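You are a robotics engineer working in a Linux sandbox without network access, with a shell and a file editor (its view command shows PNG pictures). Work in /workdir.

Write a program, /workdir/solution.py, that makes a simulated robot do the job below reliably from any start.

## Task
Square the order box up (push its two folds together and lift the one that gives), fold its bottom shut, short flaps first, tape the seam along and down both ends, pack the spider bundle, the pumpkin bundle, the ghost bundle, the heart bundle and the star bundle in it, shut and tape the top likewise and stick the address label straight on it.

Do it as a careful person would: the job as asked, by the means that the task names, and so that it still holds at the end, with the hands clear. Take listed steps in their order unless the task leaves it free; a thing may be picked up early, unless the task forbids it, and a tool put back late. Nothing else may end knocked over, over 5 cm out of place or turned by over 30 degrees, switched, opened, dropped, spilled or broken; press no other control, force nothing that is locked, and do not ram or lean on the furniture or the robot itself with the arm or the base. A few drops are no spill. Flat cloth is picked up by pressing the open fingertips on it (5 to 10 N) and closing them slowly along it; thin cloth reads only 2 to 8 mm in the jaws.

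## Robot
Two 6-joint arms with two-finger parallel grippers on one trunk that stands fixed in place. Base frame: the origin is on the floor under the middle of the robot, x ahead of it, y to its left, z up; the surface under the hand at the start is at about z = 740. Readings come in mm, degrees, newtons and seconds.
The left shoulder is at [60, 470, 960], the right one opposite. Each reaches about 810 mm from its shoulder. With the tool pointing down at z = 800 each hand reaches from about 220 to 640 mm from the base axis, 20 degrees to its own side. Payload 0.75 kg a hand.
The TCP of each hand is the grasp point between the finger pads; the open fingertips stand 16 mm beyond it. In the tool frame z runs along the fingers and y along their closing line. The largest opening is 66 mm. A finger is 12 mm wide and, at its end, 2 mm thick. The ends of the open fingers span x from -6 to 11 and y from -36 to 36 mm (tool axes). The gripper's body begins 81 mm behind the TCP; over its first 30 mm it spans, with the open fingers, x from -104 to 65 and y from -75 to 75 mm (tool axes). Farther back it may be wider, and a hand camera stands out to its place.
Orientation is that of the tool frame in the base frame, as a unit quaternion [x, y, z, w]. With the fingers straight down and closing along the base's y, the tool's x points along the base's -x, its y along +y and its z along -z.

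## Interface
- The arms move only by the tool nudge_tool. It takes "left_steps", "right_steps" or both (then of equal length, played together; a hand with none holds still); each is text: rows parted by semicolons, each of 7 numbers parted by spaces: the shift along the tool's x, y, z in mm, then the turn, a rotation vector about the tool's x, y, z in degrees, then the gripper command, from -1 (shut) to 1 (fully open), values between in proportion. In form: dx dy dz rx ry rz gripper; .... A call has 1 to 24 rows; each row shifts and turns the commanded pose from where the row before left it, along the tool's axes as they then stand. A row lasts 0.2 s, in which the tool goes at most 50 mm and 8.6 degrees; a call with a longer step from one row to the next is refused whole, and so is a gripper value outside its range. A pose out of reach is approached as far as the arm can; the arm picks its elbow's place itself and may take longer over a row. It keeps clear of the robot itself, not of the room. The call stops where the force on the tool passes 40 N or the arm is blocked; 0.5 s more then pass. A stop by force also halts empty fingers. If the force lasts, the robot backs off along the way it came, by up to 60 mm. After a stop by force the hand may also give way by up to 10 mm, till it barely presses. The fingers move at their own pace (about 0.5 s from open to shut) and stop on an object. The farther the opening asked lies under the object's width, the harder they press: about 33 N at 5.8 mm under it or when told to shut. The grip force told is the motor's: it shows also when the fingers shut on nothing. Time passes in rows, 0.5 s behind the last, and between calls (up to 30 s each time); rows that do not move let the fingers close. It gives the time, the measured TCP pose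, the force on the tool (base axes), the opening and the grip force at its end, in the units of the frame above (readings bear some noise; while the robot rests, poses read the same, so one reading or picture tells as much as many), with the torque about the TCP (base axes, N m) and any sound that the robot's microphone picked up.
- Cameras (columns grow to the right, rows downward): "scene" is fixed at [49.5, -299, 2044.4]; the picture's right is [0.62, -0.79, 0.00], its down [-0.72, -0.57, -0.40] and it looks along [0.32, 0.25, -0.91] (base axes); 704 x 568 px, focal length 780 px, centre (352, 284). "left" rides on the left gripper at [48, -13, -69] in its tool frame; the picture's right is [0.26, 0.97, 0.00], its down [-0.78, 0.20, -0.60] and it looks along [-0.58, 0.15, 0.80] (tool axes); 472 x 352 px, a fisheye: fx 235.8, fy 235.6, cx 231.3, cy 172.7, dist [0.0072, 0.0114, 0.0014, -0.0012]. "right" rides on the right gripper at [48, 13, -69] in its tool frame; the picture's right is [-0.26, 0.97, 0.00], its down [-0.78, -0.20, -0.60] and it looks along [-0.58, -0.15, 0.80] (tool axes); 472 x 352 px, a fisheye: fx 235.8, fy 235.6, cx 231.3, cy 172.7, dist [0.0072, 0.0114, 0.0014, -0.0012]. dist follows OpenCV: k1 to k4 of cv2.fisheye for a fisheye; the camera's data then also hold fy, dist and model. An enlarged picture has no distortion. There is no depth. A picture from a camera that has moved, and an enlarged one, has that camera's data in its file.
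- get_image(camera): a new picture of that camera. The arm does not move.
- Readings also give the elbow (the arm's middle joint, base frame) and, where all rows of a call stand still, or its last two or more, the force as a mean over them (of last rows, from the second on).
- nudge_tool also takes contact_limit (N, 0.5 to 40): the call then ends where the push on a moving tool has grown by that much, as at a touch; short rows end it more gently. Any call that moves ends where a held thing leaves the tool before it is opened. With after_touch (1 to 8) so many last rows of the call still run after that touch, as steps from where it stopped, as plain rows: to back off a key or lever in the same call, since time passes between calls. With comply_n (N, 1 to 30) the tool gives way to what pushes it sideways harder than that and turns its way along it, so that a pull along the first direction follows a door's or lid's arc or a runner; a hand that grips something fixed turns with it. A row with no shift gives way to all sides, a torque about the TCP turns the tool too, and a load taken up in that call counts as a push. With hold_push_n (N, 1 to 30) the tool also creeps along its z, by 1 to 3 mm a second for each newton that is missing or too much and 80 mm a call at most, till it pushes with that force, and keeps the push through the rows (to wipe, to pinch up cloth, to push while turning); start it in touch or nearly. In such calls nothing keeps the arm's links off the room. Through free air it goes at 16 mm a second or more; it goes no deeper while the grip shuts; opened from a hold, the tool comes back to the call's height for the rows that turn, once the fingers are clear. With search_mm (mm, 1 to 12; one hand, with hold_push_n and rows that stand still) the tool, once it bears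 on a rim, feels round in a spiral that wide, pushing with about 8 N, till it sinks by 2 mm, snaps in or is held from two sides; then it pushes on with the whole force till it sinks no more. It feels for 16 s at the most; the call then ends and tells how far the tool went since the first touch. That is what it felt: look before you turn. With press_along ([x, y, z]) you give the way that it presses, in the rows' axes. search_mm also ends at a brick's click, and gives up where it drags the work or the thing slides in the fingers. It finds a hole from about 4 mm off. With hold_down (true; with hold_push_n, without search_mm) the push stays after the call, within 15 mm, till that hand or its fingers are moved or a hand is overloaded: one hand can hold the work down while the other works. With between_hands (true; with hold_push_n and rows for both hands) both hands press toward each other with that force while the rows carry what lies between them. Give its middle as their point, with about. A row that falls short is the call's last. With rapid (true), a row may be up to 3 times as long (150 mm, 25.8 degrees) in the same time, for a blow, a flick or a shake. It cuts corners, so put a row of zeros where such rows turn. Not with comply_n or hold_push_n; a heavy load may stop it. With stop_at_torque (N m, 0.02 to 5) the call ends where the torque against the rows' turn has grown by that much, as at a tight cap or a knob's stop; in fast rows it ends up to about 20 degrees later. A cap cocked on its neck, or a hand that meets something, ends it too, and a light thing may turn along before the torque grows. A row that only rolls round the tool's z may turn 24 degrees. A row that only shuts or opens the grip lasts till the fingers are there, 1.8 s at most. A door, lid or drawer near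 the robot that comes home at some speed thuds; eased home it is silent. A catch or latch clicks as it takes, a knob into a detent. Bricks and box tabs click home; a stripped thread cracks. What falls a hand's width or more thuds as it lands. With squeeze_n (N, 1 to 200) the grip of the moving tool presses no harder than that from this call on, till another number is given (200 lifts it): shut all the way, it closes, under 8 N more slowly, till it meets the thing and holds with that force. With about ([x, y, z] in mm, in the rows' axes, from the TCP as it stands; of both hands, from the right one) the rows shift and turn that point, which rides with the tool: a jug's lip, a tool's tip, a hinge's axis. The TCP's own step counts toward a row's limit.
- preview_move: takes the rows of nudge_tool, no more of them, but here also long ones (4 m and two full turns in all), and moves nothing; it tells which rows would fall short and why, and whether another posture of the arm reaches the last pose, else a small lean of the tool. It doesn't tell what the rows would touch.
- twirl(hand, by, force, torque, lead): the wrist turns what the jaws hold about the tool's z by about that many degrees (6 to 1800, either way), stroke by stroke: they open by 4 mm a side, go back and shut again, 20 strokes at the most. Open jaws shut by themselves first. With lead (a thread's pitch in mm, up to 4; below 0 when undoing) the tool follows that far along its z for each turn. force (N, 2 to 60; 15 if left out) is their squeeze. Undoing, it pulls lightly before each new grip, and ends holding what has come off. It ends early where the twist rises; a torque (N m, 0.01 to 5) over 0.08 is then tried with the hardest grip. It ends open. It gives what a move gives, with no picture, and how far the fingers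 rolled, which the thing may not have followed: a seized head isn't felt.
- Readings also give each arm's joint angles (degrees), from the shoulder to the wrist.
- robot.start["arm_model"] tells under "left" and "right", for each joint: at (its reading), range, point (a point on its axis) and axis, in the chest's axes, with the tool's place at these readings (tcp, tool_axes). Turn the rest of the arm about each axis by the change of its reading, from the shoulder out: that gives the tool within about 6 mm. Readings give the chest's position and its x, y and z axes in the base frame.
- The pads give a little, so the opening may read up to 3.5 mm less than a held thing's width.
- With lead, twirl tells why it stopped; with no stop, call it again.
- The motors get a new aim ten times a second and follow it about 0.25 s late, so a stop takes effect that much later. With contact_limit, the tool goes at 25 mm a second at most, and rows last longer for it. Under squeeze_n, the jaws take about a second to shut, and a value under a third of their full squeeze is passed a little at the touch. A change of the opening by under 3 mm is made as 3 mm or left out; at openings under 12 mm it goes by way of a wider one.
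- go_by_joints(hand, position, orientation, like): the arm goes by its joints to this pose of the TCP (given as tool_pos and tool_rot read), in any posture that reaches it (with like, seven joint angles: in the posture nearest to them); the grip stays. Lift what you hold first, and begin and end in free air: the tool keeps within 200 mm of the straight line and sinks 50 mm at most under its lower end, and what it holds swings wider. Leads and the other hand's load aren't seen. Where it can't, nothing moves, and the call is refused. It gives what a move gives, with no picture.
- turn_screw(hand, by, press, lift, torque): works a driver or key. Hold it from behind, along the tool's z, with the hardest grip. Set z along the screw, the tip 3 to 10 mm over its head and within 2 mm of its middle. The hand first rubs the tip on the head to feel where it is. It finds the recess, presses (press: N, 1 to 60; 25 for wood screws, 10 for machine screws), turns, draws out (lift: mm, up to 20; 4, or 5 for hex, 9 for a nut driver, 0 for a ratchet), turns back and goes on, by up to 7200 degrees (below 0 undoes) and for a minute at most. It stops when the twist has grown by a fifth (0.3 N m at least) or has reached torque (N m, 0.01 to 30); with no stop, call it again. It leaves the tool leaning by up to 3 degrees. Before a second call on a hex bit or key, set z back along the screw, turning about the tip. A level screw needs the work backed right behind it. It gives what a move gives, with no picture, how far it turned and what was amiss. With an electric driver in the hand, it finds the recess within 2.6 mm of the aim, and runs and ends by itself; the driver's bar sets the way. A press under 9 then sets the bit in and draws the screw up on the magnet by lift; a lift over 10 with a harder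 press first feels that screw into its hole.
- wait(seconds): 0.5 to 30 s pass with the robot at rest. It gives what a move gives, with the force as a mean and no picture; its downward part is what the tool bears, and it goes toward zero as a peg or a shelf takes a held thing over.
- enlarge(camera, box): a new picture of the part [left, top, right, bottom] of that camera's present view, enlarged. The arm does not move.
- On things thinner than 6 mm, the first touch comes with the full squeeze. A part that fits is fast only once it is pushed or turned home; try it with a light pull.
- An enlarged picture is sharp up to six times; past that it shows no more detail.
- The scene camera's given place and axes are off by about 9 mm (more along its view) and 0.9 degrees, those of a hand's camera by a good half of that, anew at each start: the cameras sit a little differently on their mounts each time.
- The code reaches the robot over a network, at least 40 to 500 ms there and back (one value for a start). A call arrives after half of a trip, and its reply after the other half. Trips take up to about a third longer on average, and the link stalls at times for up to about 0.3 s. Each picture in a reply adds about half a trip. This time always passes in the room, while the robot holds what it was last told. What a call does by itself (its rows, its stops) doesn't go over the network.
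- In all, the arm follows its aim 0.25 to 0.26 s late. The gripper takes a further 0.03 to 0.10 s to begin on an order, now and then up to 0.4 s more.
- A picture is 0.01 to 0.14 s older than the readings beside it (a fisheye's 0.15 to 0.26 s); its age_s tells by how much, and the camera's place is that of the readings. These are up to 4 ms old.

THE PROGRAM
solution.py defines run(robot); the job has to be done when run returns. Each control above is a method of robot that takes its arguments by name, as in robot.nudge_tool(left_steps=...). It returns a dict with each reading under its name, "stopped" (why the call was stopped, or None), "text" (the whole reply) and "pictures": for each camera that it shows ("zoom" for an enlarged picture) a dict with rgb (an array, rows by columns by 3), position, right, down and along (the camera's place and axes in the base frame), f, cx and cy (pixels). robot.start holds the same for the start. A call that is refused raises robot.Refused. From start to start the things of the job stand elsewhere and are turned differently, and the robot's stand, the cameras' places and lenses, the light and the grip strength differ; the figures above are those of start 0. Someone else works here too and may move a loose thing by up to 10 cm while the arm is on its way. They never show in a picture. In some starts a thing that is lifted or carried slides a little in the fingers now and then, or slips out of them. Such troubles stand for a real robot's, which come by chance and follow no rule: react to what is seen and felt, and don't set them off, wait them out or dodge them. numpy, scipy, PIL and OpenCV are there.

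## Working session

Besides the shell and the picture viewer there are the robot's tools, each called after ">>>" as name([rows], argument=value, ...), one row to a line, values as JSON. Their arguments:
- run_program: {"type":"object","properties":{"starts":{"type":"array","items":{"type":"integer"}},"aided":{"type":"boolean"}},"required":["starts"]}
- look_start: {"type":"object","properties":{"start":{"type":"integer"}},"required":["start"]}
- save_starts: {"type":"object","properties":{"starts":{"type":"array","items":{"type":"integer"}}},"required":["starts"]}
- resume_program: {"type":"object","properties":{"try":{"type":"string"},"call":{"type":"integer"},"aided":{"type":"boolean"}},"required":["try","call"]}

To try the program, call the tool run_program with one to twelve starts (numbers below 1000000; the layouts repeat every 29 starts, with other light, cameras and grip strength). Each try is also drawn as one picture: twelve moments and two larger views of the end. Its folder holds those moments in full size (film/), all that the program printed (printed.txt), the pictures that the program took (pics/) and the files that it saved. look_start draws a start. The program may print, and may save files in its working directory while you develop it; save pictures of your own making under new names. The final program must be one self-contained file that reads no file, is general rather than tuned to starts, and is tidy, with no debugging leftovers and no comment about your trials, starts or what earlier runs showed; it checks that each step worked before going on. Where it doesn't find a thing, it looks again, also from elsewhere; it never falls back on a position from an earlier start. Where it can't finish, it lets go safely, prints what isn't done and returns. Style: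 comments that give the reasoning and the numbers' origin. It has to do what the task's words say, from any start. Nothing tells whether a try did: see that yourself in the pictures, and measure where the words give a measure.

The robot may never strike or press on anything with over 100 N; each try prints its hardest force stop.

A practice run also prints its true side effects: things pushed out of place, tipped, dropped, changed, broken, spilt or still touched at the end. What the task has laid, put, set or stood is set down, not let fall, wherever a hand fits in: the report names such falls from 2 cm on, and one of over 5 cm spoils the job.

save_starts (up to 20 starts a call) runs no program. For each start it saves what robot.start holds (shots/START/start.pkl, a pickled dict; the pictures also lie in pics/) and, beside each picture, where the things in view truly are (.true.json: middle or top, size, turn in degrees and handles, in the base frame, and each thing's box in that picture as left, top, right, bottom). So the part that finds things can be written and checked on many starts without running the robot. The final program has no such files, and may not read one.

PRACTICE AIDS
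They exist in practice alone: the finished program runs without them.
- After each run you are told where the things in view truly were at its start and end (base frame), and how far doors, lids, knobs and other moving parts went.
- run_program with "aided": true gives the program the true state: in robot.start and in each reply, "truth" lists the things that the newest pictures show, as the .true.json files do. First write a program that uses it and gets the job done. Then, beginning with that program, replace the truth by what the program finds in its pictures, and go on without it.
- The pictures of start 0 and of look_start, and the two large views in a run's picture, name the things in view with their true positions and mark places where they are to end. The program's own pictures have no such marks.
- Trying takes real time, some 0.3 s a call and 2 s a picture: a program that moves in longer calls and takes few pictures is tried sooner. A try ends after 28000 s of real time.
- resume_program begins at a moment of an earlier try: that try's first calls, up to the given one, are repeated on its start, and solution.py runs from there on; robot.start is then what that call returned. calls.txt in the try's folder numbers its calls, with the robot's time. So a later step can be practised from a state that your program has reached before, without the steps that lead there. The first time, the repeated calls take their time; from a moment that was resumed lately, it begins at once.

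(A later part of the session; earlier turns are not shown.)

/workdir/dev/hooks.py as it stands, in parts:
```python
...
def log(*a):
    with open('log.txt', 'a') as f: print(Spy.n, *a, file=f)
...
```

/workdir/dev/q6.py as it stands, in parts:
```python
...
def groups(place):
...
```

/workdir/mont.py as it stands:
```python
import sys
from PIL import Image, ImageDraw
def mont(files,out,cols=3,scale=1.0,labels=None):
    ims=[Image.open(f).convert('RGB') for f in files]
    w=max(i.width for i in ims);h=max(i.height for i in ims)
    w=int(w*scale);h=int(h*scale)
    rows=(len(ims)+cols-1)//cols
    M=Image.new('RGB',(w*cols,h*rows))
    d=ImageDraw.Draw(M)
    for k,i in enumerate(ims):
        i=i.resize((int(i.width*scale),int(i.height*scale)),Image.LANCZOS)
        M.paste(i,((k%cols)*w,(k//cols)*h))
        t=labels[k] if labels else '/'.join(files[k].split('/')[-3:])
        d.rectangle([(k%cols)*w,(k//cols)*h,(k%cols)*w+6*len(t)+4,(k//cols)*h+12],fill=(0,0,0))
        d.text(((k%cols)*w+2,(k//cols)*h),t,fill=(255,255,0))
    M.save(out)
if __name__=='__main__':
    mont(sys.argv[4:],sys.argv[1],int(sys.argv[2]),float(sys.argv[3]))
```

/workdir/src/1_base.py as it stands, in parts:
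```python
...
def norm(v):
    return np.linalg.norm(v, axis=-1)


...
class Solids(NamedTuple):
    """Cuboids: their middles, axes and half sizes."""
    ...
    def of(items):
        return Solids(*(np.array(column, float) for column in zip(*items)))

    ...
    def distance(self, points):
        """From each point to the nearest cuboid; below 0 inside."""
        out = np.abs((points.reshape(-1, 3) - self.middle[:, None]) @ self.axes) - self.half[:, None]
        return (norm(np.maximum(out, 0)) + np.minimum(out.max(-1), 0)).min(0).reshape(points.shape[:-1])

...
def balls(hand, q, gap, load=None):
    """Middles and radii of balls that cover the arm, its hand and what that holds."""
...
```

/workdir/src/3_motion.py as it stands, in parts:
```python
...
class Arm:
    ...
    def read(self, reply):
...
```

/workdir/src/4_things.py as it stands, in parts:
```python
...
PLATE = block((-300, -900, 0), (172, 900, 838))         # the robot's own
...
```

```bash
cd /workdir; cat > dev/folds.py <<'E'
import re,glob,sys
import numpy as np
def vec(s): return np.array([float(x) for x in s.split()])
def hand(line,h):
    m=re.search(r'\b%s \[([^]]*)\] err \[([^]]*)\] F \[([^]]*)\]'%h,line)
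    return m and [vec(g) for g in m.groups()]
for f in sorted(sum([glob.glob('/workdir/runs/%s_*/log.txt'%r) for r in sys.argv[1:]],[])):
    L=open(f).read().split('\n'); tab=None; seq=[]
    for i,l in enumerate(L):
        if 'feel_down' in l and hand(l,'r'): tab=hand(l,'r'); seq=[]
        if re.search(r'/(open_folds|lift_fold)',l) and hand(l,'r'): seq.append((hand(l,'r'),hand(l,'l')))
        if 'peek' in l and tab is not None and len(seq)>=5:
            m=re.search(r'tilt (\d+).* b=(\d+)',l)
            r=[s[0] for s in seq]; 
            print(f.split('/')[-2][:11].ljust(12),'tab %.0f F%2.0f'%(tab[0][2],tab[2][2]),'errz',' '.join('%4.1f'%x[1][2] for x in r[-6:-1]),'| z-tab %.0f'%(r[-2][0][2]-tab[0][2]),'|F| R',' '.join('%2.0f'%np.linalg.norm(x[2]) for x in r[-4:]),'Rz',' '.join('%2.0f'%x[2][2] for x in r[-5:]),'L',' '.join('%2.0f'%np.linalg.norm(s[1][2]) for s in seq[-4:] if s[1]),'tilt',m and m.group(1),'shear',m and 180-int(m.group(2)), 'STOP' if 'STOP' in L[i+1] else '')
            tab=None
E
python3 dev/folds.py 073 074 075; grep -h "robot's body" runs/*/log.txt | wc -l;  grep -l "robot's body" runs/*/log.txt
```

```text
073_start29  tab 749 F28 errz  0.4 -2.5 -1.9 -1.5 -1.5 | z-tab 4 |F| R 18 26 27 25 Rz  8 -1  0  0 -2 L 23 30 25 28 tilt 1 shear 11 
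073_start31  tab 739 F24 errz -0.9 -1.0 -0.1  1.1  1.3 | z-tab 8 |F| R 14 28 26 22 Rz  4  0 -2  0 -4 L 22 32 30 33 tilt 4 shear 2 
073_start31  tab 740 F15 errz  1.6 -0.2  0.3  0.6  0.5 | z-tab 8 |F| R 15 24 26 20 Rz  4  0  0  0  0 L 24 32 33 27 tilt 0 shear 13 
073_start33  tab 740 F15 errz  1.4 -0.2  0.8  1.3  1.3 | z-tab 7 |F| R 10 22 25 20 Rz  2  0  0  0 -1 L 20 30 29 25 tilt 0 shear 12 
073_start34  tab 739 F10 errz  2.3 -0.7 -0.8 -0.1 -0.2 | z-tab 6 |F| R 13 26 27 22 Rz  2  2  0  1 -2 L 21 31 31 26 tilt 0 shear 12 
073_start36  tab 738 F11 errz  0.5 -0.5  1.1  2.3  2.9 | z-tab 10 |F| R 21 23 31 25 Rz  0 -2 -1  0 -1 L 25 28 34 25 tilt 0 shear 14 
073_start37  tab 743 F11 errz -0.6 -0.9  1.1  1.9  2.4 | z-tab 9 |F| R 15 23 29 24 Rz  1 -1 -1 -1  2 L 27 26 30 35 tilt 0 shear 15 
073_start38  tab 740 F10 errz  1.5 -0.5 -0.5 -0.4  0.7 | z-tab 7 |F| R 11 19 29 20 Rz  3 -2 -2 -1 -2 L 18 26 30 27 tilt 0 shear 13 
073_start40  tab 740 F 9 errz  1.6 -1.2 -1.0 -0.8 -0.6 | z-tab 6 |F| R 11 25 25 21 Rz  3 -2 -2 -1 -2 L 18 29 30 26 tilt 0 shear 13 
073_start43  tab 740 F13 errz  0.9  0.1  0.5  0.8  0.8 | z-tab 7 |F| R 12 24 27 21 Rz  2  1  4  4  0 L 20 32 35 27 tilt 0 shear 12 
073_start48  tab 741 F22 errz -0.5 -1.8 -0.2  1.4  2.0 | z-tab 8 |F| R 14 26 26 22 Rz  6 -2 -1  0 -1 L 16 26 30 26 tilt 0 shear 13 
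073_start53  tab 746 F12 errz  1.2 -0.9  1.5  3.8  6.6 | z-tab 13 |F| R  1  1  2  3 Rz  3  0  1  2 -3 L  3  6  2  4 tilt 0 shear 2 
073_start53  tab 745 F11 errz  0.6 -0.9 -0.1  0.6  0.7 | z-tab 5 |F| R 14 22 29 20 Rz  1  0 -2 -1 -1 L 23 31 37 27 tilt 0 shear 14 
073_start54  tab 740 F 9 errz -0.2 -2.3 -1.9 -1.3 -1.0 | z-tab 5 |F| R 11 25 29 26 Rz  1 -3  0  0 -1 L 15 27 28 29 tilt 4 shear 2 
073_start54  tab 740 F 9 errz -0.4 -2.5 -1.3 -0.3 -0.1 | z-tab 4 |F| R 13 27 29 22 Rz  5 -3  0  0 -1 L 15 28 29 23 tilt 0 shear 14 
074_start29  tab 749 F28 errz  0.7 -0.5  1.7  4.9  9.1 | z-tab 17 |F| R  2  2  3  4 Rz 15 -1  0 -2 -4 L  5  4  5  4 tilt 0 shear 2 
074_start30  tab 740 F13 errz  1.2 -1.0 -0.5  0.4  0.7 | z-tab 7 |F| R 15 19 31 22 Rz  4  0  0  2 -2 L 21 24 28 26 tilt 0 shear 12 
074_start31  tab 739 F17 errz -0.0  0.1  1.1  2.0  2.3 | z-tab 9 |F| R 14 25 28 18 Rz  3  0  2  0 -2 L 26 30 31 23 tilt 0 shear 13 
074_start36  tab 739 F11 errz  0.9 -0.3  1.7  2.4  2.5 | z-tab 9 |F| R 16 25 24 22 Rz -1 -2 -2  0 -1 L 27 35 33 30 tilt 0 shear 14 
074_start37  tab 744 F 8 errz  0.7 -0.7  1.4  2.7  2.9 | z-tab 8 |F| R 17 26 27 22 Rz -1 -3 -2 -2  1 L 23 32 31 27 tilt 0 shear 15 
074_start38  tab 740 F15 errz  0.5  0.1  1.3  2.5  2.7 | z-tab 9 |F| R 13 23 24 20 Rz  0  0 -2  0 -2 L 23 37 37 26 tilt 0 shear 13 
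074_start40  tab 740 F14 errz  0.9 -0.6 -0.7 -0.7 -0.7 | z-tab 6 |F| R 10 25 23 23 Rz  2 -2  0 -1 -2 L 19 32 29 29 tilt 0 shear 12 
074_start48  tab 740 F22 errz -0.4 -0.4  0.1  1.5  1.8 | z-tab 8 |F| R 14 23 27 20 Rz  3 -1 -2 -1 -1 L 23 29 30 27 tilt 0 shear 12 
074_start53  tab 740 F17 errz  0.4 -0.6  0.6  1.5  1.7 | z-tab 8 |F| R 13 24 27 21 Rz  2  1  0  0 -1 L 20 33 32 25 tilt 0 shear 14 
074_start54  tab 740 F10 errz -0.5 -2.5 -1.6 -1.2 -0.9 | z-tab 6 |F| R 12 26 29 23 Rz  4 -2 -2  0  0 L 14 27 29 24 tilt 0 shear 13 
075_start29  tab 741 F13 errz -0.1 -0.8 -0.2  0.6  0.8 | z-tab 7 |F| R 16 25 31 24 Rz  8 -2 -2  0 -2 L 20 29 34 30 tilt 0 shear 13 
075_start29  tab 742 F12 errz -0.2 -2.2 -1.6 -1.0 -0.7 | z-tab 4 |F| R 18 28 28 21 Rz  3 -1  0 -1  1 L 22 30 29 29 tilt 0 shear 15 
075_start29  tab 742 F18 errz -0.9 -1.6 -0.2  0.4  0.5 | z-tab 9 |F| R 16 21 28 22 Rz  3  0 -1 -1  0 L 22 26 34 31 tilt 0 shear 15 
075_start29  tab 743 F12 errz -0.0 -2.8 -2.1 -1.3 -0.9 | z-tab 2 |F| R 18 28 29 19 Rz  3 -2 -1 -1 -1 L 22 31 32 30 tilt 0 shear 14 
075_start29  tab 743 F12 errz -0.5 -2.8 -2.4 -1.3 -0.8 | z-tab 6 |F| R 16 28 31 20 Rz  2 -2  0  0  1 L 21 30 34 27 tilt 0 shear 15 
075_start29  tab 744 F 8 errz  0.2 -2.1 -1.7 -0.7 -0.5 | z-tab 4 |F| R 17 29 30 19 Rz  4  0 -1 -1  0 L 21 31 34 27 tilt 0 shear 14 
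075_start29  tab 743 F21 errz  0.5 -2.0 -1.4 -0.7  0.1 | z-tab 8 |F| R 19 27 30 22 Rz  4  0  1  1 -1 L 22 29 32 29 tilt 0 shear 13 
075_start30  tab 740 F12 errz  1.4 -1.1  0.1  0.1  0.9 | z-tab 7 |F| R 17 27 28 24 Rz  6  0 -1  0  0 L 22 26 32 31 tilt 0 shear 13 STOP
075_start30  tab 740 F 8 errz -0.3 -1.9 -1.2 -0.4  0.3 | z-tab 5 |F| R 13 24 27 25 Rz  3  0  0  0  0 L 18 28 28 26 tilt 0 shear 13 
075_start30  tab 741 F12 errz -1.9 -1.5 -1.3  0.1  0.3 | z-tab 8 |F| R 15 25 28 24 Rz  3 -1  0  1  2 L 17 29 30 29 tilt 0 shear 16 
075_start30  tab 741 F 8 errz -1.9 -1.5 -0.8  0.1  0.7 | z-tab 5 |F| R 14 23 29 22 Rz  3  0  1  1  2 L 18 26 32 30 tilt 0 shear 15 
075_start30  tab 742 F 9 errz  0.6 -1.1 -0.6 -0.3 -0.0 | z-tab 6 |F| R 14 22 30 24 Rz  4  1  0  1  2 L 20 26 32 29 tilt 0 shear 14 
075_start30  tab 741 F16 errz -2.3 -0.1  0.4  0.8  1.0 | z-tab 7 |F| R 14 28 28 21 Rz  3  1  1  1  2 L 16 27 28 25 tilt 0 shear 15 
075_start30  tab 743 F10 errz  2.1 -0.2 -0.2 -0.0  0.5 | z-tab 8 |F| R 17 24 30 24 Rz  2  1  1  1  2 L 18 27 33 32 tilt 0 shear 15 
075_start30  tab 743 F10 errz  0.8 -0.8 -0.3  0.6  0.7 | z-tab 4 |F| R 16 25 31 24 Rz  2  0  0  2  2 L 18 24 29 27 tilt 0 shear 15 
075_start31  tab 740 F12 errz -0.1 -0.9  0.4  0.7  1.1 | z-tab 7 |F| R 26 28 31 24 Rz  4  1  0  1 -2 L 29 27 32 29 tilt 0 shear 13 
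075_start36  tab 739 F15 errz -1.2 -1.1  1.2  2.5  2.6 | z-tab 9 |F| R 25 27 28 25 Rz  1 -1 -1 -2  0 L 23 35 28 25 tilt 0 shear 14 
075_start36  tab 740 F11 errz  1.2  0.5  2.8  6.6 10.6 | z-tab 16 |F| R 18  5  1  8 Rz -1  0  0  0 -5 L 25  5 10 11 tilt 5 shear 2 
075_start36  tab 741 F16 errz -1.4 -0.6  1.8  2.9  2.9 | z-tab 11 |F| R 22 27 29 23 Rz -1 -2 -1 -1  2 L 28 27 33 26 tilt 0 shear 15 
075_start36  tab 742 F10 errz -0.1  0.2  3.0  4.1  4.4 | z-tab 8 |F| R 20 29 27 27 Rz -3  0 -1  0  3 L 20 35 28 26 tilt 0 shear 15 
075_start36  tab 743 F11 errz  0.3 -1.1  0.7  1.9  2.6 | z-tab 9 |F| R 19 30 29 22 Rz -2  0 -2  0  2 L 24 34 29 32 tilt 0 shear 16 
075_start36  tab 743 F22 errz -0.5 -0.5  2.8  3.0  3.2 | z-tab 8 |F| R 26 28 32 25 Rz -2 -1 -1  0  3 L 30 30 31 28 tilt 0 shear 15 
075_start36  tab 744 F14 errz -0.5  1.0  3.5  4.2  5.0 | z-tab 13 |F| R 25 30 29 21 Rz -2  1  0  0  2 L 23 32 36 29 tilt 0 shear 16 
075_start36  tab 745 F12 errz -0.2 -0.8  1.9  2.8  3.1 | z-tab 7 |F| R 21 28 28 25 Rz -2  0 -1  0  2 L 19 38 26 26 tilt 0 shear 15 
075_start37  tab 743 F12 errz -1.6 -1.2  1.1  1.8  2.0 | z-tab 8 |F| R 26 28 30 27 Rz -2 -1 -1 -1  3 L 30 28 28 33 tilt 0 shear 15 
075_start37  tab 741 F16 errz -0.4 -1.3 -0.3  0.8  1.9 | z-tab 6 |F| R 19 27 30 24 Rz -2 -1 -2  1  2 L 19 31 31 30 tilt 0 shear 15 
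075_start38  tab 741 F16 errz -0.3 -0.9 -0.1  1.6  2.2 | z-tab 8 |F| R 18 24 29 23 Rz  2 -2  0 -1 -1 L 22 32 30 28 tilt 0 shear 14 
075_start38  tab 742 F12 errz -1.2 -0.7  0.0  1.6  1.9 | z-tab 7 |F| R 18 26 30 19 Rz  0 -1  0 -1  1 L 22 28 35 29 tilt 0 shear 15 
075_start38  tab 743 F11 errz -0.6 -1.6 -1.0  0.5  0.7 | z-tab 9 |F| R 18 25 26 20 Rz  0  0  1 -2  0 L 23 32 34 26 tilt 0 shear 16 
075_start38  tab 743 F17 errz -1.0 -1.8 -1.0  0.2  1.3 | z-tab 5 |F| R 21 25 30  4 Rz -1 -1  0  0 -3 L 22 28 39  8 tilt 0 shear 6 
075_start38  tab 743 F17 errz -1.0 -1.3 -0.1  1.2  1.9 | z-tab 8 |F| R 19 23 30 21 Rz  0  0  0  0  3 L 21 25 29 24 tilt 0 shear 19 
075_start38  tab 743 F16 errz  0.1 -1.4 -0.1  1.5  1.7 | z-tab 7 |F| R 16 25 30 22 Rz -1 -1  0  0  2 L 23 24 27 30 tilt 0 shear 16 
075_start38  tab 743 F 9 errz -1.2 -1.0 -0.1  1.2  1.5 | z-tab 10 |F| R 17 26 27 22 Rz -2  0  1  0  2 L 25 26 31 28 tilt 0 shear 16 
075_start40  tab 740 F11 errz -0.5 -1.9 -2.0 -1.7 -1.7 | z-tab 4 |F| R 16 23 32 23 Rz  5 -2 -1 -2 -3 L 21 27 34 28 tilt 0 shear 13 
075_start40  tab 740 F11 errz  0.9 -1.5 -1.0 -0.6 -0.4 | z-tab 5 |F| R 17 26 28 21 Rz  2 -1  0  0  0 L 20 27 29 26 tilt 0 shear 14 
075_start40  tab 741 F16 errz  0.8 -1.1 -1.4 -0.4 -0.1 | z-tab 8 |F| R 14 22 29 20 Rz  2 -1 -2  0  0 L 18 29 33 28 tilt 0 shear 14 
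075_start40  tab 742 F11 errz  0.7 -2.9 -2.6 -1.8 -1.7 | z-tab 2 |F| R 17 26 27 24 Rz  3 -1  0 -1  1 L 22 31 31 29 tilt 0 shear 13 
075_start40  tab 742 F11 errz  0.0 -1.8 -1.8 -1.0 -0.4 | z-tab 6 |F| R 17 24 30 20 Rz  3 -1 -1 -1  0 L 22 28 32 29 tilt 0 shear 13 
075_start40  tab 742 F18 errz  1.6 -1.7 -1.4 -1.1 -0.8 | z-tab 4 |F| R 14 29 29 23 Rz  3  0  0  0  1 L 19 28 30 29 tilt 0 shear 15 
075_start40  tab 742 F17 errz -0.9 -2.6 -2.4 -2.0 -1.6 | z-tab 7 |F| R 19 27 30 20 Rz  4 -1  1  0  1 L 25 27 30 30 tilt 0 shear 15 
075_start40  tab 742 F17 errz  1.1 -1.7 -1.1 -0.8 -0.6 | z-tab 4 |F| R 14 21 31 21 Rz  1  0 -1 -1  0 L 21 27 33 27 tilt 0 shear 13 
075_start43  tab 739 F12 errz -0.3  0.4  0.9  1.4  1.3 | z-tab 8 |F| R 14 23 28 24 Rz  2  1  0  1  0 L 20 28 31 30 tilt 0 shear 12 
075_start43  tab 741 F15 errz  0.3 -0.3 -0.2  0.7  0.7 | z-tab 6 |F| R 22 27 26 26 Rz  2  0  1  2  2 L 28 28 31 31 tilt 0 shear 15 
075_start43  tab 742 F11 errz -0.0 -0.8 -0.4  0.1  0.1 | z-tab 8 |F| R 17 25 28 24 Rz  2  0  2  1  2 L 19 27 29 29 tilt 0 shear 15 
075_start43  tab 743 F16 errz -3.0 -0.9 -0.3  0.3  0.9 | z-tab 4 |F| R 16 24 31 21 Rz  2  0  2  2  1 L 18 28 35 26 tilt 0 shear 15 
075_start43  tab 743 F12 errz -1.1 -0.9 -0.2 -0.2 -0.0 | z-tab 7 |F| R 22 28 30 24 Rz  2  1  1  1  2 L 22 31 32 31 tilt 0 shear 15 
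075_start43  tab 744 F10 errz  0.5  0.2  0.6  0.6  0.8 | z-tab 5 |F| R 15 24 30 23 Rz  2  1  1  2  2 L 17 24 29 29 tilt 0 shear 14 
075_start43  tab 744 F15 errz -1.0  0.6  1.1  1.5  1.7 | z-tab 9 |F| R 17 23 28 20 Rz  2  1  1  2  1 L 20 29 37 28 tilt 0 shear 15 
075_start43  tab 745 F12 errz -0.7 -2.6 -1.8 -1.2 -0.6 | z-tab 3 |F| R 16 25 24 23 Rz  2  2  1  3  2 L 20 33 31 35 tilt 0 shear 16 
075_start48  tab 741 F22 errz  0.0 -3.0 -1.1  0.9  1.4 | z-tab 8 |F| R 13 31 29 17 Rz  2 -2  0 -1 -1 L 16 31 28 25 tilt 0 shear 14 
075_start48  tab 742 F14 errz -0.2 -2.9 -1.7  0.5  1.0 | z-tab 6 |F| R 13 28 31 22 Rz  3 -2  0  1  2 L 16 29 28 28 tilt 0 shear 15 
075_start48  tab 743 F13 errz -0.1 -2.2 -0.6  2.0  2.4 | z-tab 10 |F| R 13 28 31 16 Rz  4 -1  0  1  0 L 17 28 31 22 tilt 0 shear 15 
075_start48  tab 742 F16 errz -0.0 -3.4 -2.6 -1.4 -0.8 | z-tab 4 |F| R 16 26 28 22 Rz  3  0 -2  0  0 L 19 27 30 26 tilt 0 shear 14 
075_start48  tab 743 F 8 errz -1.1 -1.8 -0.7 -0.1  0.8 | z-tab 6 |F| R 18 27 32 17 Rz  3  0  2  1  0 L 22 30 38 24 tilt 0 shear 17 
075_start48  tab 743 F15 errz -0.3 -2.1 -0.5  0.5  0.6 | z-tab 9 |F| R 18 29 31 18 Rz  2  0  0  0  0 L 18 29 31 25 tilt 0 shear 15 
075_start48  tab 743 F17 errz -0.3 -1.7 -0.7 -0.2  0.0 | z-tab 4 |F| R 24 28 28 23 Rz  2  0  1  1  1 L 26 31 29 27 tilt 0 shear 14 
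075_start49  tab 740 F18 errz -1.1 -1.2  0.2  1.6  2.0 | z-tab 9 |F| R 23 26 32 23 Rz  1 -1  0  0  0 L 25 30 29 27 tilt 0 shear 14 
075_start49  tab 741 F 9 errz  1.2  0.1  0.9  2.2  3.0 | z-tab 8 |F| R 17 25 20 22 Rz  0  0 -1 -1  0 L 24 37 27 26 tilt 0 shear 14 
075_start49  tab 741 F13 errz -0.8 -1.8  0.8  1.6  3.1 | z-tab 11 |F| R 21 30 27 24 Rz -2  1 -1 -1  3 L 23 34 27 26 tilt 0 shear 17 
075_start49  tab 741 F 9 errz  1.1 -1.0  0.6  1.8  2.2 | z-tab 6 |F| R 16 25 30 22 Rz -2  0  0 -1  1 L 26 26 31 31 tilt 0 shear 15 
075_start53  tab 740 F18 errz -0.3 -1.2  0.3  1.5  1.8 | z-tab 8 |F| R 18 23 29 21 Rz  4  0  0 -1 -2 L 25 26 35 25 tilt 0 shear 14 
075_start53  tab 740 F16 errz -1.1 -2.1 -0.6  0.2  0.6 | z-tab 5 |F| R 19 29 28 24 Rz -1 -2  0  0  0 L 18 33 33 28 tilt 0 shear 13 
075_start53  tab 746 F16 errz -0.7 -1.4  1.0  3.6  6.5 | z-tab 15 |F| R  1  2  1  3 Rz  1  0  0 -1 -3 L  7  5  4  3 tilt 2 shear 5 
075_start54  tab 739 F21 errz -0.6 -3.3 -2.2 -1.3 -0.6 | z-tab 6 |F| R 15 29 29 26 Rz  2 -3 -2 -1 -2 L 16 26 25 28 tilt 5 shear 2 
075_start54  tab 740 F13 errz  0.5 -2.5 -0.4  0.3  0.7 | z-tab 5 |F| R 15 29 30 24 Rz  8 -2  0  0 -2 L 20 27 30 27 tilt 5 shear 2 
075_start54  tab 740 F 9 errz -0.3 -3.2 -2.3 -0.4 -0.2 | z-tab 7 |F| R 16 28 31 21 Rz  6 -3 -1  1 -1 L 17 26 33 26 tilt 0 shear 14 
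075_start54  tab 741 F11 errz  0.4 -1.9 -1.7 -0.5 -0.3 | z-tab 3 |F| R 13 26 31 23 Rz  5 -2 -1 -1  1 L 17 27 29 28 tilt 0 shear 14 
075_start54  tab 741 F15 errz  0.8 -1.7 -1.3 -0.6 -0.3 | z-tab 6 |F| R 14 24 30 21 Rz  2 -1 -2  0 -1 L 18 26 33 26 tilt 0 shear 14 
075_start54  tab 741 F16 errz  0.2 -1.9 -1.7 -0.9 -0.8 | z-tab 5 |F| R 16 24 27 23 Rz  2 -1  0  0  1 L 21 26 27 31 tilt 0 shear 14 
075_start54  tab 742 F 8 errz  1.0 -1.2 -0.8 -0.3  0.4 | z-tab 8 |F| R 14 26 30 22 Rz  2 -1 -1 -1  1 L 16 25 30 28 tilt 0 shear 15 
075_start54  tab 742 F 9 errz  1.2 -0.5 -0.2  0.3  0.8 | z-tab 5 |F| R  9 18 24 16 Rz  3 -2  1 -1 -1 L 26 33 39 28 tilt 0 shear 14 
9
runs/063_start12/log.txt
runs/073_start36/log.txt
runs/075_start48/log.txt
```

```bash
cd /workdir; grep -h -A1 "robot's body" runs/073_start36/log.txt runs/075_start48/log.txt runs/063_start12/log.txt | cut -c1-230; sed -n 1,125p src/1_base.py; cat dev/off.py
```

```text
87   !! right hand out of reach, approached as far as the arm can: row 4 (row 4: the arm would meet the robot's body; short by 9.0 mm and 0.0 degrees)
87 _run_code/stand_up r [ 264 -199  896] err [-20.4   3.4   1.5] F [0 1 2] w 54 q [ 91  23 132 -75  82  64]
88   !! right hand out of reach, approached as far as the arm can: row 1 (row 1: the arm would meet the robot's body; short by 16.0 mm and 0.0 degrees)
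88 stand_up/grip r [ 265 -199  896] err [-20.2   3.2   1.1] F [-1  0  5] w 4 q [ 91  23 132 -75  82  64]
--
541   !! right hand out of reach, approached as far as the arm can: row 1 (row 1: the arm would meet the robot's body; short by 4.0 mm and 0.0 degrees)
541 again/stand_up r [237 -39 900] err [0. 0. 0.] F [-1  1  2] w 54 q [ 94  38  99 -75  84  45]
--
543   !! right hand out of reach, approached as far as the arm can: row 1 (row 1: the arm would meet the robot's body; short by 3.0 mm and 0.0 degrees)
543 again/back_off r [237 -39 899] err [ 0.1  0.  -0.2] F [ 1 -1  1] w 0 q [ 94  38  99 -76  83  45]
--
563   !! right hand out of reach, approached as far as the arm can: row 1 (row 1: the arm would meet the robot's body; short by 6.0 mm and 0.0 degrees)
563 again/stand_up r [234 -40 899] err [0. 0. 0.] F [-1  1  1] w 54 q [ 94  38  99 -75  84  44]
--
565   !! right hand out of reach, approached as far as the arm can: row 1 (row 1: the arm would meet the robot's body; short by 3.0 mm and 0.0 degrees)
565 again/back_off r [234 -41 898] err [-0.  -0.1 -0.2] F [0 1 2] w 0 q [ 94  38  99 -75  84  44]
--
584   !! right hand out of reach, approached as far as the arm can: row 2 (row 2: the arm would meet the robot's body; short by 9.0 mm and 0.0 degrees)
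584 again/stand_up r [240 -43 897] err [0. 0. 0.] F [ 0 -4  2] w 54 q [ 93  38 100 -75  83  44]
--
296   !! left hand out of reach, approached as far as the arm can: row 1 (row 1: the arm would meet the robot's body; short by 6.0 mm and 0.0 degrees)
296 _run_code/turn_over l [233  15 920] err [0. 0. 0.] F [0 3 2] w 66 q [  88   21  127 -123   60  -28] | r [ 460 -178  911] err [0. 0. 0.] F [5 1 0] w 66 q [ 16  63  44  66 117  62]
297   !! left hand out of reach, approached as far as the arm can: row 1 (row 1: the arm would meet the robot's body; short by 8.0 mm and 0.0 degrees)
297 _run_code/turn_over l [233  15 920] err [-27.3  22.4  39.1] F [0 2 2] w 66 q [  88   21  127 -123   60  -28] | r [ 457 -175  905] err [ 20.4 -18.4  24.6] F [ 8  3 -2] w 66 q [ 16  63  45  66 117  61]
import contextlib
import copy
import functools
import itertools
import math
from typing import NamedTuple

import cv2
import numpy as np
from scipy.spatial.transform import Rotation

X, Y, Z = np.eye(3)
ZERO = np.zeros(3)
HANDS = ('left', 'right')
TABLE = 740.0


class Trouble(Exception):
    """A step did not go as planned."""


class OutOfReach(Trouble):
    """No posture of the arm gives a pose; nothing has moved."""


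# ---------------------------------------------------------------- geometry

def norm(v):
    return np.linalg.norm(v, axis=-1)


def unit(v):
    v = np.asarray(v, float)
    return v / norm(v)[..., None]


def sin(deg):
    return np.sin(np.radians(deg))


def cos(deg):
    return np.cos(np.radians(deg))


def wrap(deg, period=360):
    return (deg + period / 2) % period - period / 2


def heading(deg):
    return np.array([cos(deg), sin(deg), 0.0])


def yaw_of(v):
    return math.degrees(math.atan2(v[1], v[0]))


def level(v):
    return np.asarray(v, float) * [1, 1, 0]


def turn(vector):
    """The rotation matrix of a rotation vector."""
    return cv2.Rodrigues(np.radians(np.asarray(vector, float)))[0]


def turn_of(R):
    """The rotation vector of a rotation matrix."""
    return np.degrees(Rotation.from_matrix(R).as_rotvec())


def spin(axis, deg):
    """Rotation matrices about the coordinate axis 0, 1 or 2, for any array of angles."""
    i, j = (axis + 1) % 3, (axis + 2) % 3
    R = np.zeros(np.shape(deg) + (3, 3))
    R[..., axis, axis] = 1
    R[..., i, i] = R[..., j, j] = cos(deg)
    R[..., j, i], R[..., i, j] = sin(deg), -sin(deg)
    return R


def frame(z, x=None, y=None):
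    """Tool axes with the fingers along z, and x or y as near as may be to the one given."""
    z = unit(z)
    y = unit(np.cross(z, x if y is None else np.cross(y, z)))
    return np.column_stack([np.cross(y, z), y, z])


def leaning(*leans):
    """The fingers' direction when the wrist leans from the vertical by (level direction, angle) pairs."""
    return unit(-Z - sum(d * sin(a) / cos(a) for d, a in leans))


class Pose(NamedTuple):
    """A pose of the point between the fingertips, the opening (None: as it is) and the push to exert."""
    p: np.ndarray
    R: np.ndarray
    gap: float = None
    push: np.ndarray = ZERO

    def moved(self, shift):
        return self._replace(p=self.p + shift)

    def but(self, **changes):
        return self._replace(**changes)

    def toward(self, other, t):
        return Pose(self.p + (other.p - self.p) * t, self.R @ turn(t * turn_of(self.R.T @ other.R)),
                    self.gap if other.gap is None else other.gap, self.push + (other.push - self.push) * t)

    def steps_to(self, other, mm, deg):
        return math.ceil(max(norm(other.p - self.p) / mm, norm(turn_of(self.R.T @ other.R)) / deg, 1))


class Solids(NamedTuple):
    """Cuboids: their middles, axes and half sizes."""
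    middle: np.ndarray
    axes: np.ndarray
    half: np.ndarray

    @staticmethod
    def of(items):
        return Solids(*(np.array(column, float) for column in zip(*items)))

    def placed(self, p, R):
        return Solids(p + self.middle @ R.T, R @ self.axes, self.half)
"""offline helpers: load the src modules into this namespace"""
import glob, pickle, sys, time
for f in sorted(glob.glob('/workdir/src/*.py')): exec(compile(open(f).read(), f, 'exec'))
np.set_printoptions(precision=1, suppress=True, linewidth=200)
import json
_G=globals()
class _U(pickle.Unpickler):
    def persistent_load(s,n): return _G[n]
def state(f):
    job=Job.__new__(Job); vars(job).update(_U(open(glob.glob(f)[0],'rb')).load()[0]); return job
def show(plan,gamma=0.7): return (255*np.clip(np.nan_to_num(plan.rgb)/255,0,1)**gamma).astype(np.uint8)
def write(ims,cols,name='v/a.png'):
    h=max(i.shape[0] for i in ims); w=max(i.shape[1] for i in ims); ims=[np.pad(i,((0,h-i.shape[0]),(0,w-i.shape[1]),(0,0))) for i in ims]
    while len(ims)%cols: ims.append(ims[0]*0)
    cv2.imwrite('/workdir/'+name,np.vstack([np.hstack(ims[i:i+cols]) for i in range(0,len(ims),cols)])[...,::-1])
def shot(st):
    S=pickle.load(open(f'/workdir/shots/{st}/start.pkl','rb')); T={}
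    for c in ('scene','left','right'): T.update({t['name']:t for t in json.load(open(f'/workdir/shots/{st}/pics/000_{c}.true.json'))['things']})
    class R:
        start=S
        def get_image(s,camera): return dict(S,text='',pictures={camera:S['pictures'][camera]})
    return Job(R()),T
def log(*a): pass
lean_log=log
```

```bash
cd /workdir; sed -n 125,216p src/1_base.py; cat > /tmp/t.py <<'E'
exec(open('/workdir/dev/off.py').read())
import re
P=Solids.of([PLATE])
for h,q in (('right',[91,23,132,-75,82,64]),('right',[94,38,99,-75,84,45]),('left',[88,21,127,-123,60,-28])):
    m,r=balls(h,np.array(q,float),54); d=P.distance(m)-r; k=d.argmin(); print(h,d.min(),k,m[k],r[k]); print(np.c_[m,r][:16].round())
# how near have arms come to the axis without complaint
best=[]
for f in glob.glob('/workdir/runs/07[345]_*/log.txt'):
    L=open(f).read().split('\n')
    for i,l in enumerate(L):
        for h,q in re.findall(r'\b([lr]) \[[^]]*\] err \[[^]]*\] F \[[^]]*\] w \d+ q \[([^]]*)\]',l):
            if 'body' in L[i-1]: continue
            m,r=balls('left' if h=='l' else 'right',np.array(q.split(),float),54); d=P.distance(m)-r
            best.append((round(d.min()),int(d.argmin()),f.split('/')[-2],l[:60]))
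for b in sorted(best)[:25]: print(b)
E
python3 /tmp/t.py
```

```text
        return Solids(p + self.middle @ R.T, R @ self.axes, self.half)

    def plus(self, other):
        return Solids(*(np.concatenate(pair) for pair in zip(self, other)))

    def footprints(self):
        corners = np.array([[1, 1, 0], [1, -1, 0], [-1, -1, 0], [-1, 1, 0]])
        return [(middle + corners * half @ axes.T)[:, :2] for middle, axes, half in zip(*self)]

    def distance(self, points):
        """From each point to the nearest cuboid; below 0 inside."""
        out = np.abs((points.reshape(-1, 3) - self.middle[:, None]) @ self.axes) - self.half[:, None]
        return (norm(np.maximum(out, 0)) + np.minimum(out.max(-1), 0)).min(0).reshape(points.shape[:-1])

    def depth(self, eye, rays):
        """How far each ray goes to the first cuboid; infinite if it misses them all."""
        start = (eye - self.middle)[:, None] @ self.axes
        along = rays.reshape(-1, 3) @ self.axes + 1e-12
        a, b = (-self.half[:, None] - start) / along, (self.half[:, None] - start) / along
        enter, leave = np.minimum(a, b).max(-1), np.maximum(a, b).min(-1)
        return np.where((enter < leave) & (enter > 0), enter, np.inf).min(0).reshape(rays.shape[:-1])


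# ---------------------------------------------------------------- the arms' build

# Lengths and ranges as robot.start["arm_model"] gives them. The fingertips are 16 mm beyond the TCP.
SIDE = {'left': 1, 'right': -1}
SHOULDER = {hand: np.array([60.0, 470.0 * SIDE[hand], 960.0]) for hand in HANDS}
UPPER_ARM, FOREARM, TIP, HAND = np.array([60.0, 0.0, 300.0]), 300.0, 16.0, 215.7
# The wrist's bend is kept on its positive side: rows that pass through zero there shift the command.
RANGE = np.array([[-175, 175], [-104, 70], [2, 178], [-175, 175], [6, 126], [-175, 175]], float)
TOOL_AXES = spin(1, 90)
OPEN = 66.0


def links(hand, q):
    """Elbow, wrist, fingertip and tool axes for any array of six joint angles."""
    s = -SIDE[hand]
    upper = spin(2, s * q[..., 0]) @ spin(1, q[..., 1])
    lower = upper @ spin(1, q[..., 2] - 90)
    R = lower @ spin(0, s * q[..., 3]) @ spin(1, q[..., 4]) @ spin(0, s * q[..., 5]) @ TOOL_AXES
    elbow = SHOULDER[hand] + upper @ UPPER_ARM
    wrist = elbow + FOREARM * lower[..., 0]
    return elbow, wrist, wrist + HAND * R[..., 2], R


def forward(hand, q):
    return Pose(*links(hand, q)[2:])


def inverse(hand, pose):
    """The joint angles for a pose, or None where the arm is too short (5 mm are kept in hand)."""
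    s, upper, offset = -SIDE[hand], norm(UPPER_ARM), yaw_of(UPPER_ARM[[2, 0]])
    w = pose.p - HAND * pose.R[:, 2] - SHOULDER[hand]
    d = norm(w)
    if not 120 < d < upper + FOREARM - 5:
        return None
    q1 = math.degrees(math.acos(w[2] / d) - math.acos((upper ** 2 + d * d - FOREARM ** 2) / (2 * upper * d))) - offset
    q2 = 180 + offset - math.degrees(math.acos((upper ** 2 + FOREARM ** 2 - d * d) / (2 * upper * FOREARM)))
    M = (spin(2, yaw_of(w)) @ spin(1, q1 + q2 - 90)).T @ pose.R @ TOOL_AXES.T
    return np.array([s * yaw_of(w), q1, q2, s * yaw_of([-M[2, 0], M[1, 0]]),
                     math.degrees(math.acos(np.clip(M[0, 0], -1, 1))), s * yaw_of([M[0, 2], M[0, 1]])])


def spare(q):
    """Degrees to the nearest end of a joint's range."""
    return -math.inf if q is None else float(np.minimum(q - RANGE[:, 0], RANGE[:, 1] - q).min())


def ease_of(q):
    """The same, but counting the elbow as straight at 22 degrees: from there on it gains the hand under 5 mm."""
    return -50 if q is None else min(spare(q), q[2] - 22)


# The hand as balls (x, y, z, radius; tool axes, from the fingertips), after the spans in its description:
# a finger (y from its pad), then the rail, the fisheye camera, the second camera, motor and wrist.
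FINGER_BALLS = np.array([[0, 1, -5, 6], [2, 5, -18, 9], [5, 10, -34, 12], [7, 16, -52, 17], [9, 18, -76, 20]], float)
BODY_BALLS = np.array([[0, y, -119, 23] for y in (-53, -26, 0, 26, 53)]
                      + [[46, 0, -94, 25], [-45, 0, -145, 18], [-86, 0, -132, 26], [0, 0, -155, 40], [0, 0, -212, 40]], float)


def balls(hand, q, gap, load=None):
    """Middles and radii of balls that cover the arm, its hand and what that holds."""
    elbow, wrist, p, R = links(hand, q)
    finger = FINGER_BALLS + [0, gap / 2, 0, 0]
    tool = np.vstack([finger, finger * [1, -1, 1, 1], BODY_BALLS] + ([] if load is None else [load]))
    t = np.linspace(0.14, 1, 7)[:, None]
    arm = [a[..., None, :] + (b - a)[..., None, :] * t for a, b in ((wrist, elbow), (elbow, SHOULDER[hand]))]
    middles = np.concatenate([p[..., None, :] + tool[:, :3] @ np.swapaxes(R, -1, -2), *arm], axis=-2)
    return middles, np.r_[tool[:, 3], [38] * 7, [52] * 7]


right 5.6318225517344445 14 [ 135.1 -185.   866.6] 23.0
[[ 250. -203.  864.    6.]
 [ 237. -203.  863.    9.]
 [ 220. -204.  862.   12.]
 [ 201. -203.  861.   17.]
 [ 177. -201.  865.   20.]
 [ 263. -204.  919.    6.]
 [ 252. -204.  926.    9.]
 [ 237. -205.  934.   12.]
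 [ 221. -204.  944.   17.]
 [ 198. -202.  952.   20.]
 [ 160. -187.  970.   23.]
 [ 154. -186.  943.   23.]
 [ 148. -186.  918.   23.]
 [ 141. -186.  893.   23.]
 [ 135. -185.  867.   23.]
 [ 164. -235.  913.   25.]]
right 2.9976273469699173 3 [176.6 -50.6 857.5] 17.0
[[226. -46. 860.   6.]
 [212. -47. 859.   9.]
 [196. -49. 859.  12.]
 [177. -51. 857.  17.]
 [153. -51. 862.  20.]
 [240. -44. 914.   6.]
 [229. -46. 921.   9.]
 [214. -48. 930.  12.]
 [198. -49. 941.  17.]
 [176. -49. 949.  20.]
 [136. -38. 967.  23.]
 [130. -39. 941.  23.]
 [123. -39. 916.  23.]
 [116. -40. 891.  23.]
 [110. -41. 864.  23.]
 [145. -86. 911.  25.]]
left 0.9181721059045458 17 [123.7 105.2 864.9] 26.0
[[211.  -8. 927.   6.]
 [199.  -3. 931.   9.]
 [184.   3. 937.  12.]
 [167.  10. 942.  17.]
 [148.  23. 948.  20.]
 [247.  34. 928.   6.]
 [240.  45. 932.   9.]
 [232.  59. 938.  12.]
 [223.  75. 943.  17.]
 [206.  91. 950.  20.]
 [178. 126. 948.  23.]
 [161. 106. 948.  23.]
 [144.  86. 947.  23.]
 [127.  66. 947.  23.]
 [109.  46. 946.  23.]
 [168.  64. 988.  25.]]
(-3, 14, '073_start34', '96 _run_code/stand_up r [302 -83 892] err [ 0.2 -3.9 -2.9] F')
(-2, 14, '073_start34', '97 stand_up/grip r [303 -80 896] err [ 1.6 -0.4  0.7] F [-1 ')
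(-2, 14, '073_start48', '82 _run_code/stand_up r [288 -17 890] err [ 1.8 -1.2 -4.7] F')
(-1, 14, '075_start48', '585 stand_up/grip r [240 -42 897] err [-0.3  1.1 -0. ] F [ 0')
(0, 14, '073_start48', '83 stand_up/grip r [289 -16 900] err [2.7 0.2 4.9] F [2 3 0]')
(1, 3, '075_start48', '562 again/stand_up r [233 -41 900] err [ 1.2 -2.1 -0.8] F [0')
(3, 3, '075_start48', '540 again/stand_up r [231 -38 903] err [-0.2  0.9  2.2] F [0')
(3, 3, '075_start48', '542 stand_up/grip r [237 -39 899] err [ 0.8 -0.5 -0.8] F [ 0')
(3, 3, '075_start48', '564 stand_up/grip r [234 -41 899] err [ 0.7 -0.4 -0.7] F [0 ')
(4, 3, '075_start48', '566 again/back_off r [215 -41 901] err [-0.3 -0.9 -7.2] F [ ')
(5, 3, '075_start48', '583 again/stand_up r [232 -44 901] err [ 0.  -4.9 -0.1] F [0')
(6, 3, '075_start48', '544 again/back_off r [217 -38 903] err [-0.6  0.8 -4.8] F [ ')
(7, 4, '073_start48', '81 _run_code/stand_up r [243  -7 902] err [1.1 0.2 0.7] F [0')
(8, 4, '073_start34', '95 _run_code/stand_up r [257 -76 901] err [ 0.3 -1.4 -0.3] F')
(8, 14, '073_start36', '86 _run_code/stand_up r [ 239 -196  900] err [-1.   0.1 -0.3')
(9, 14, '075_start31', '101 again/stand_up r [ 307 -133  894] err [ 0.8  0.9 -0.2] F')
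(9, 14, '075_start31', '102 stand_up/grip r [ 308 -134  895] err [2.2 0.2 0.7] F [-1')
(11, 14, '073_start31', '123 _run_code/stand_up r [ 275 -105  900] err [-1.2  0.2 -0.')
(11, 14, '075_start31', '100 again/stand_up r [ 260 -126  902] err [-1.3  0.7  1.2] F')
(12, 14, '074_start38', '216 _run_code/stand_up r [308  80 892] err [ 0.7 -0.7 -1.1] ')
(12, 14, '074_start38', '217 stand_up/grip r [308  83 895] err [1.4 2.2 1.8] F [ 0 -5')
(13, 14, '073_start31', '124 _run_code/stand_up r [ 321 -112  894] err [ 0.  -0.3 -0.')
(13, 14, '073_start33', '85 _run_code/stand_up r [298 -97 900] err [-0.9  0.1 -0.7] F')
(13, 14, '074_start38', '215 _run_code/stand_up r [262  77 901] err [-0.1  0.3  1.4] ')
(14, 3, '075_start48', '559 stand_up/approach r [215 -43 912] err [  2.6  -3.3 -13. ')
```

```bash
cd /workdir; python3 mont.py v/a.png 3 1 runs/075_start31/fit_299_l.jpg runs/075_start31/fit_299_r.jpg runs/075_start31/fit_299_s.jpg runs/075_start31/fit_256_l.jpg runs/075_start31/fit_256_s.jpg  runs/075_start31/fit_226_l.jpg
```

```text
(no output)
```

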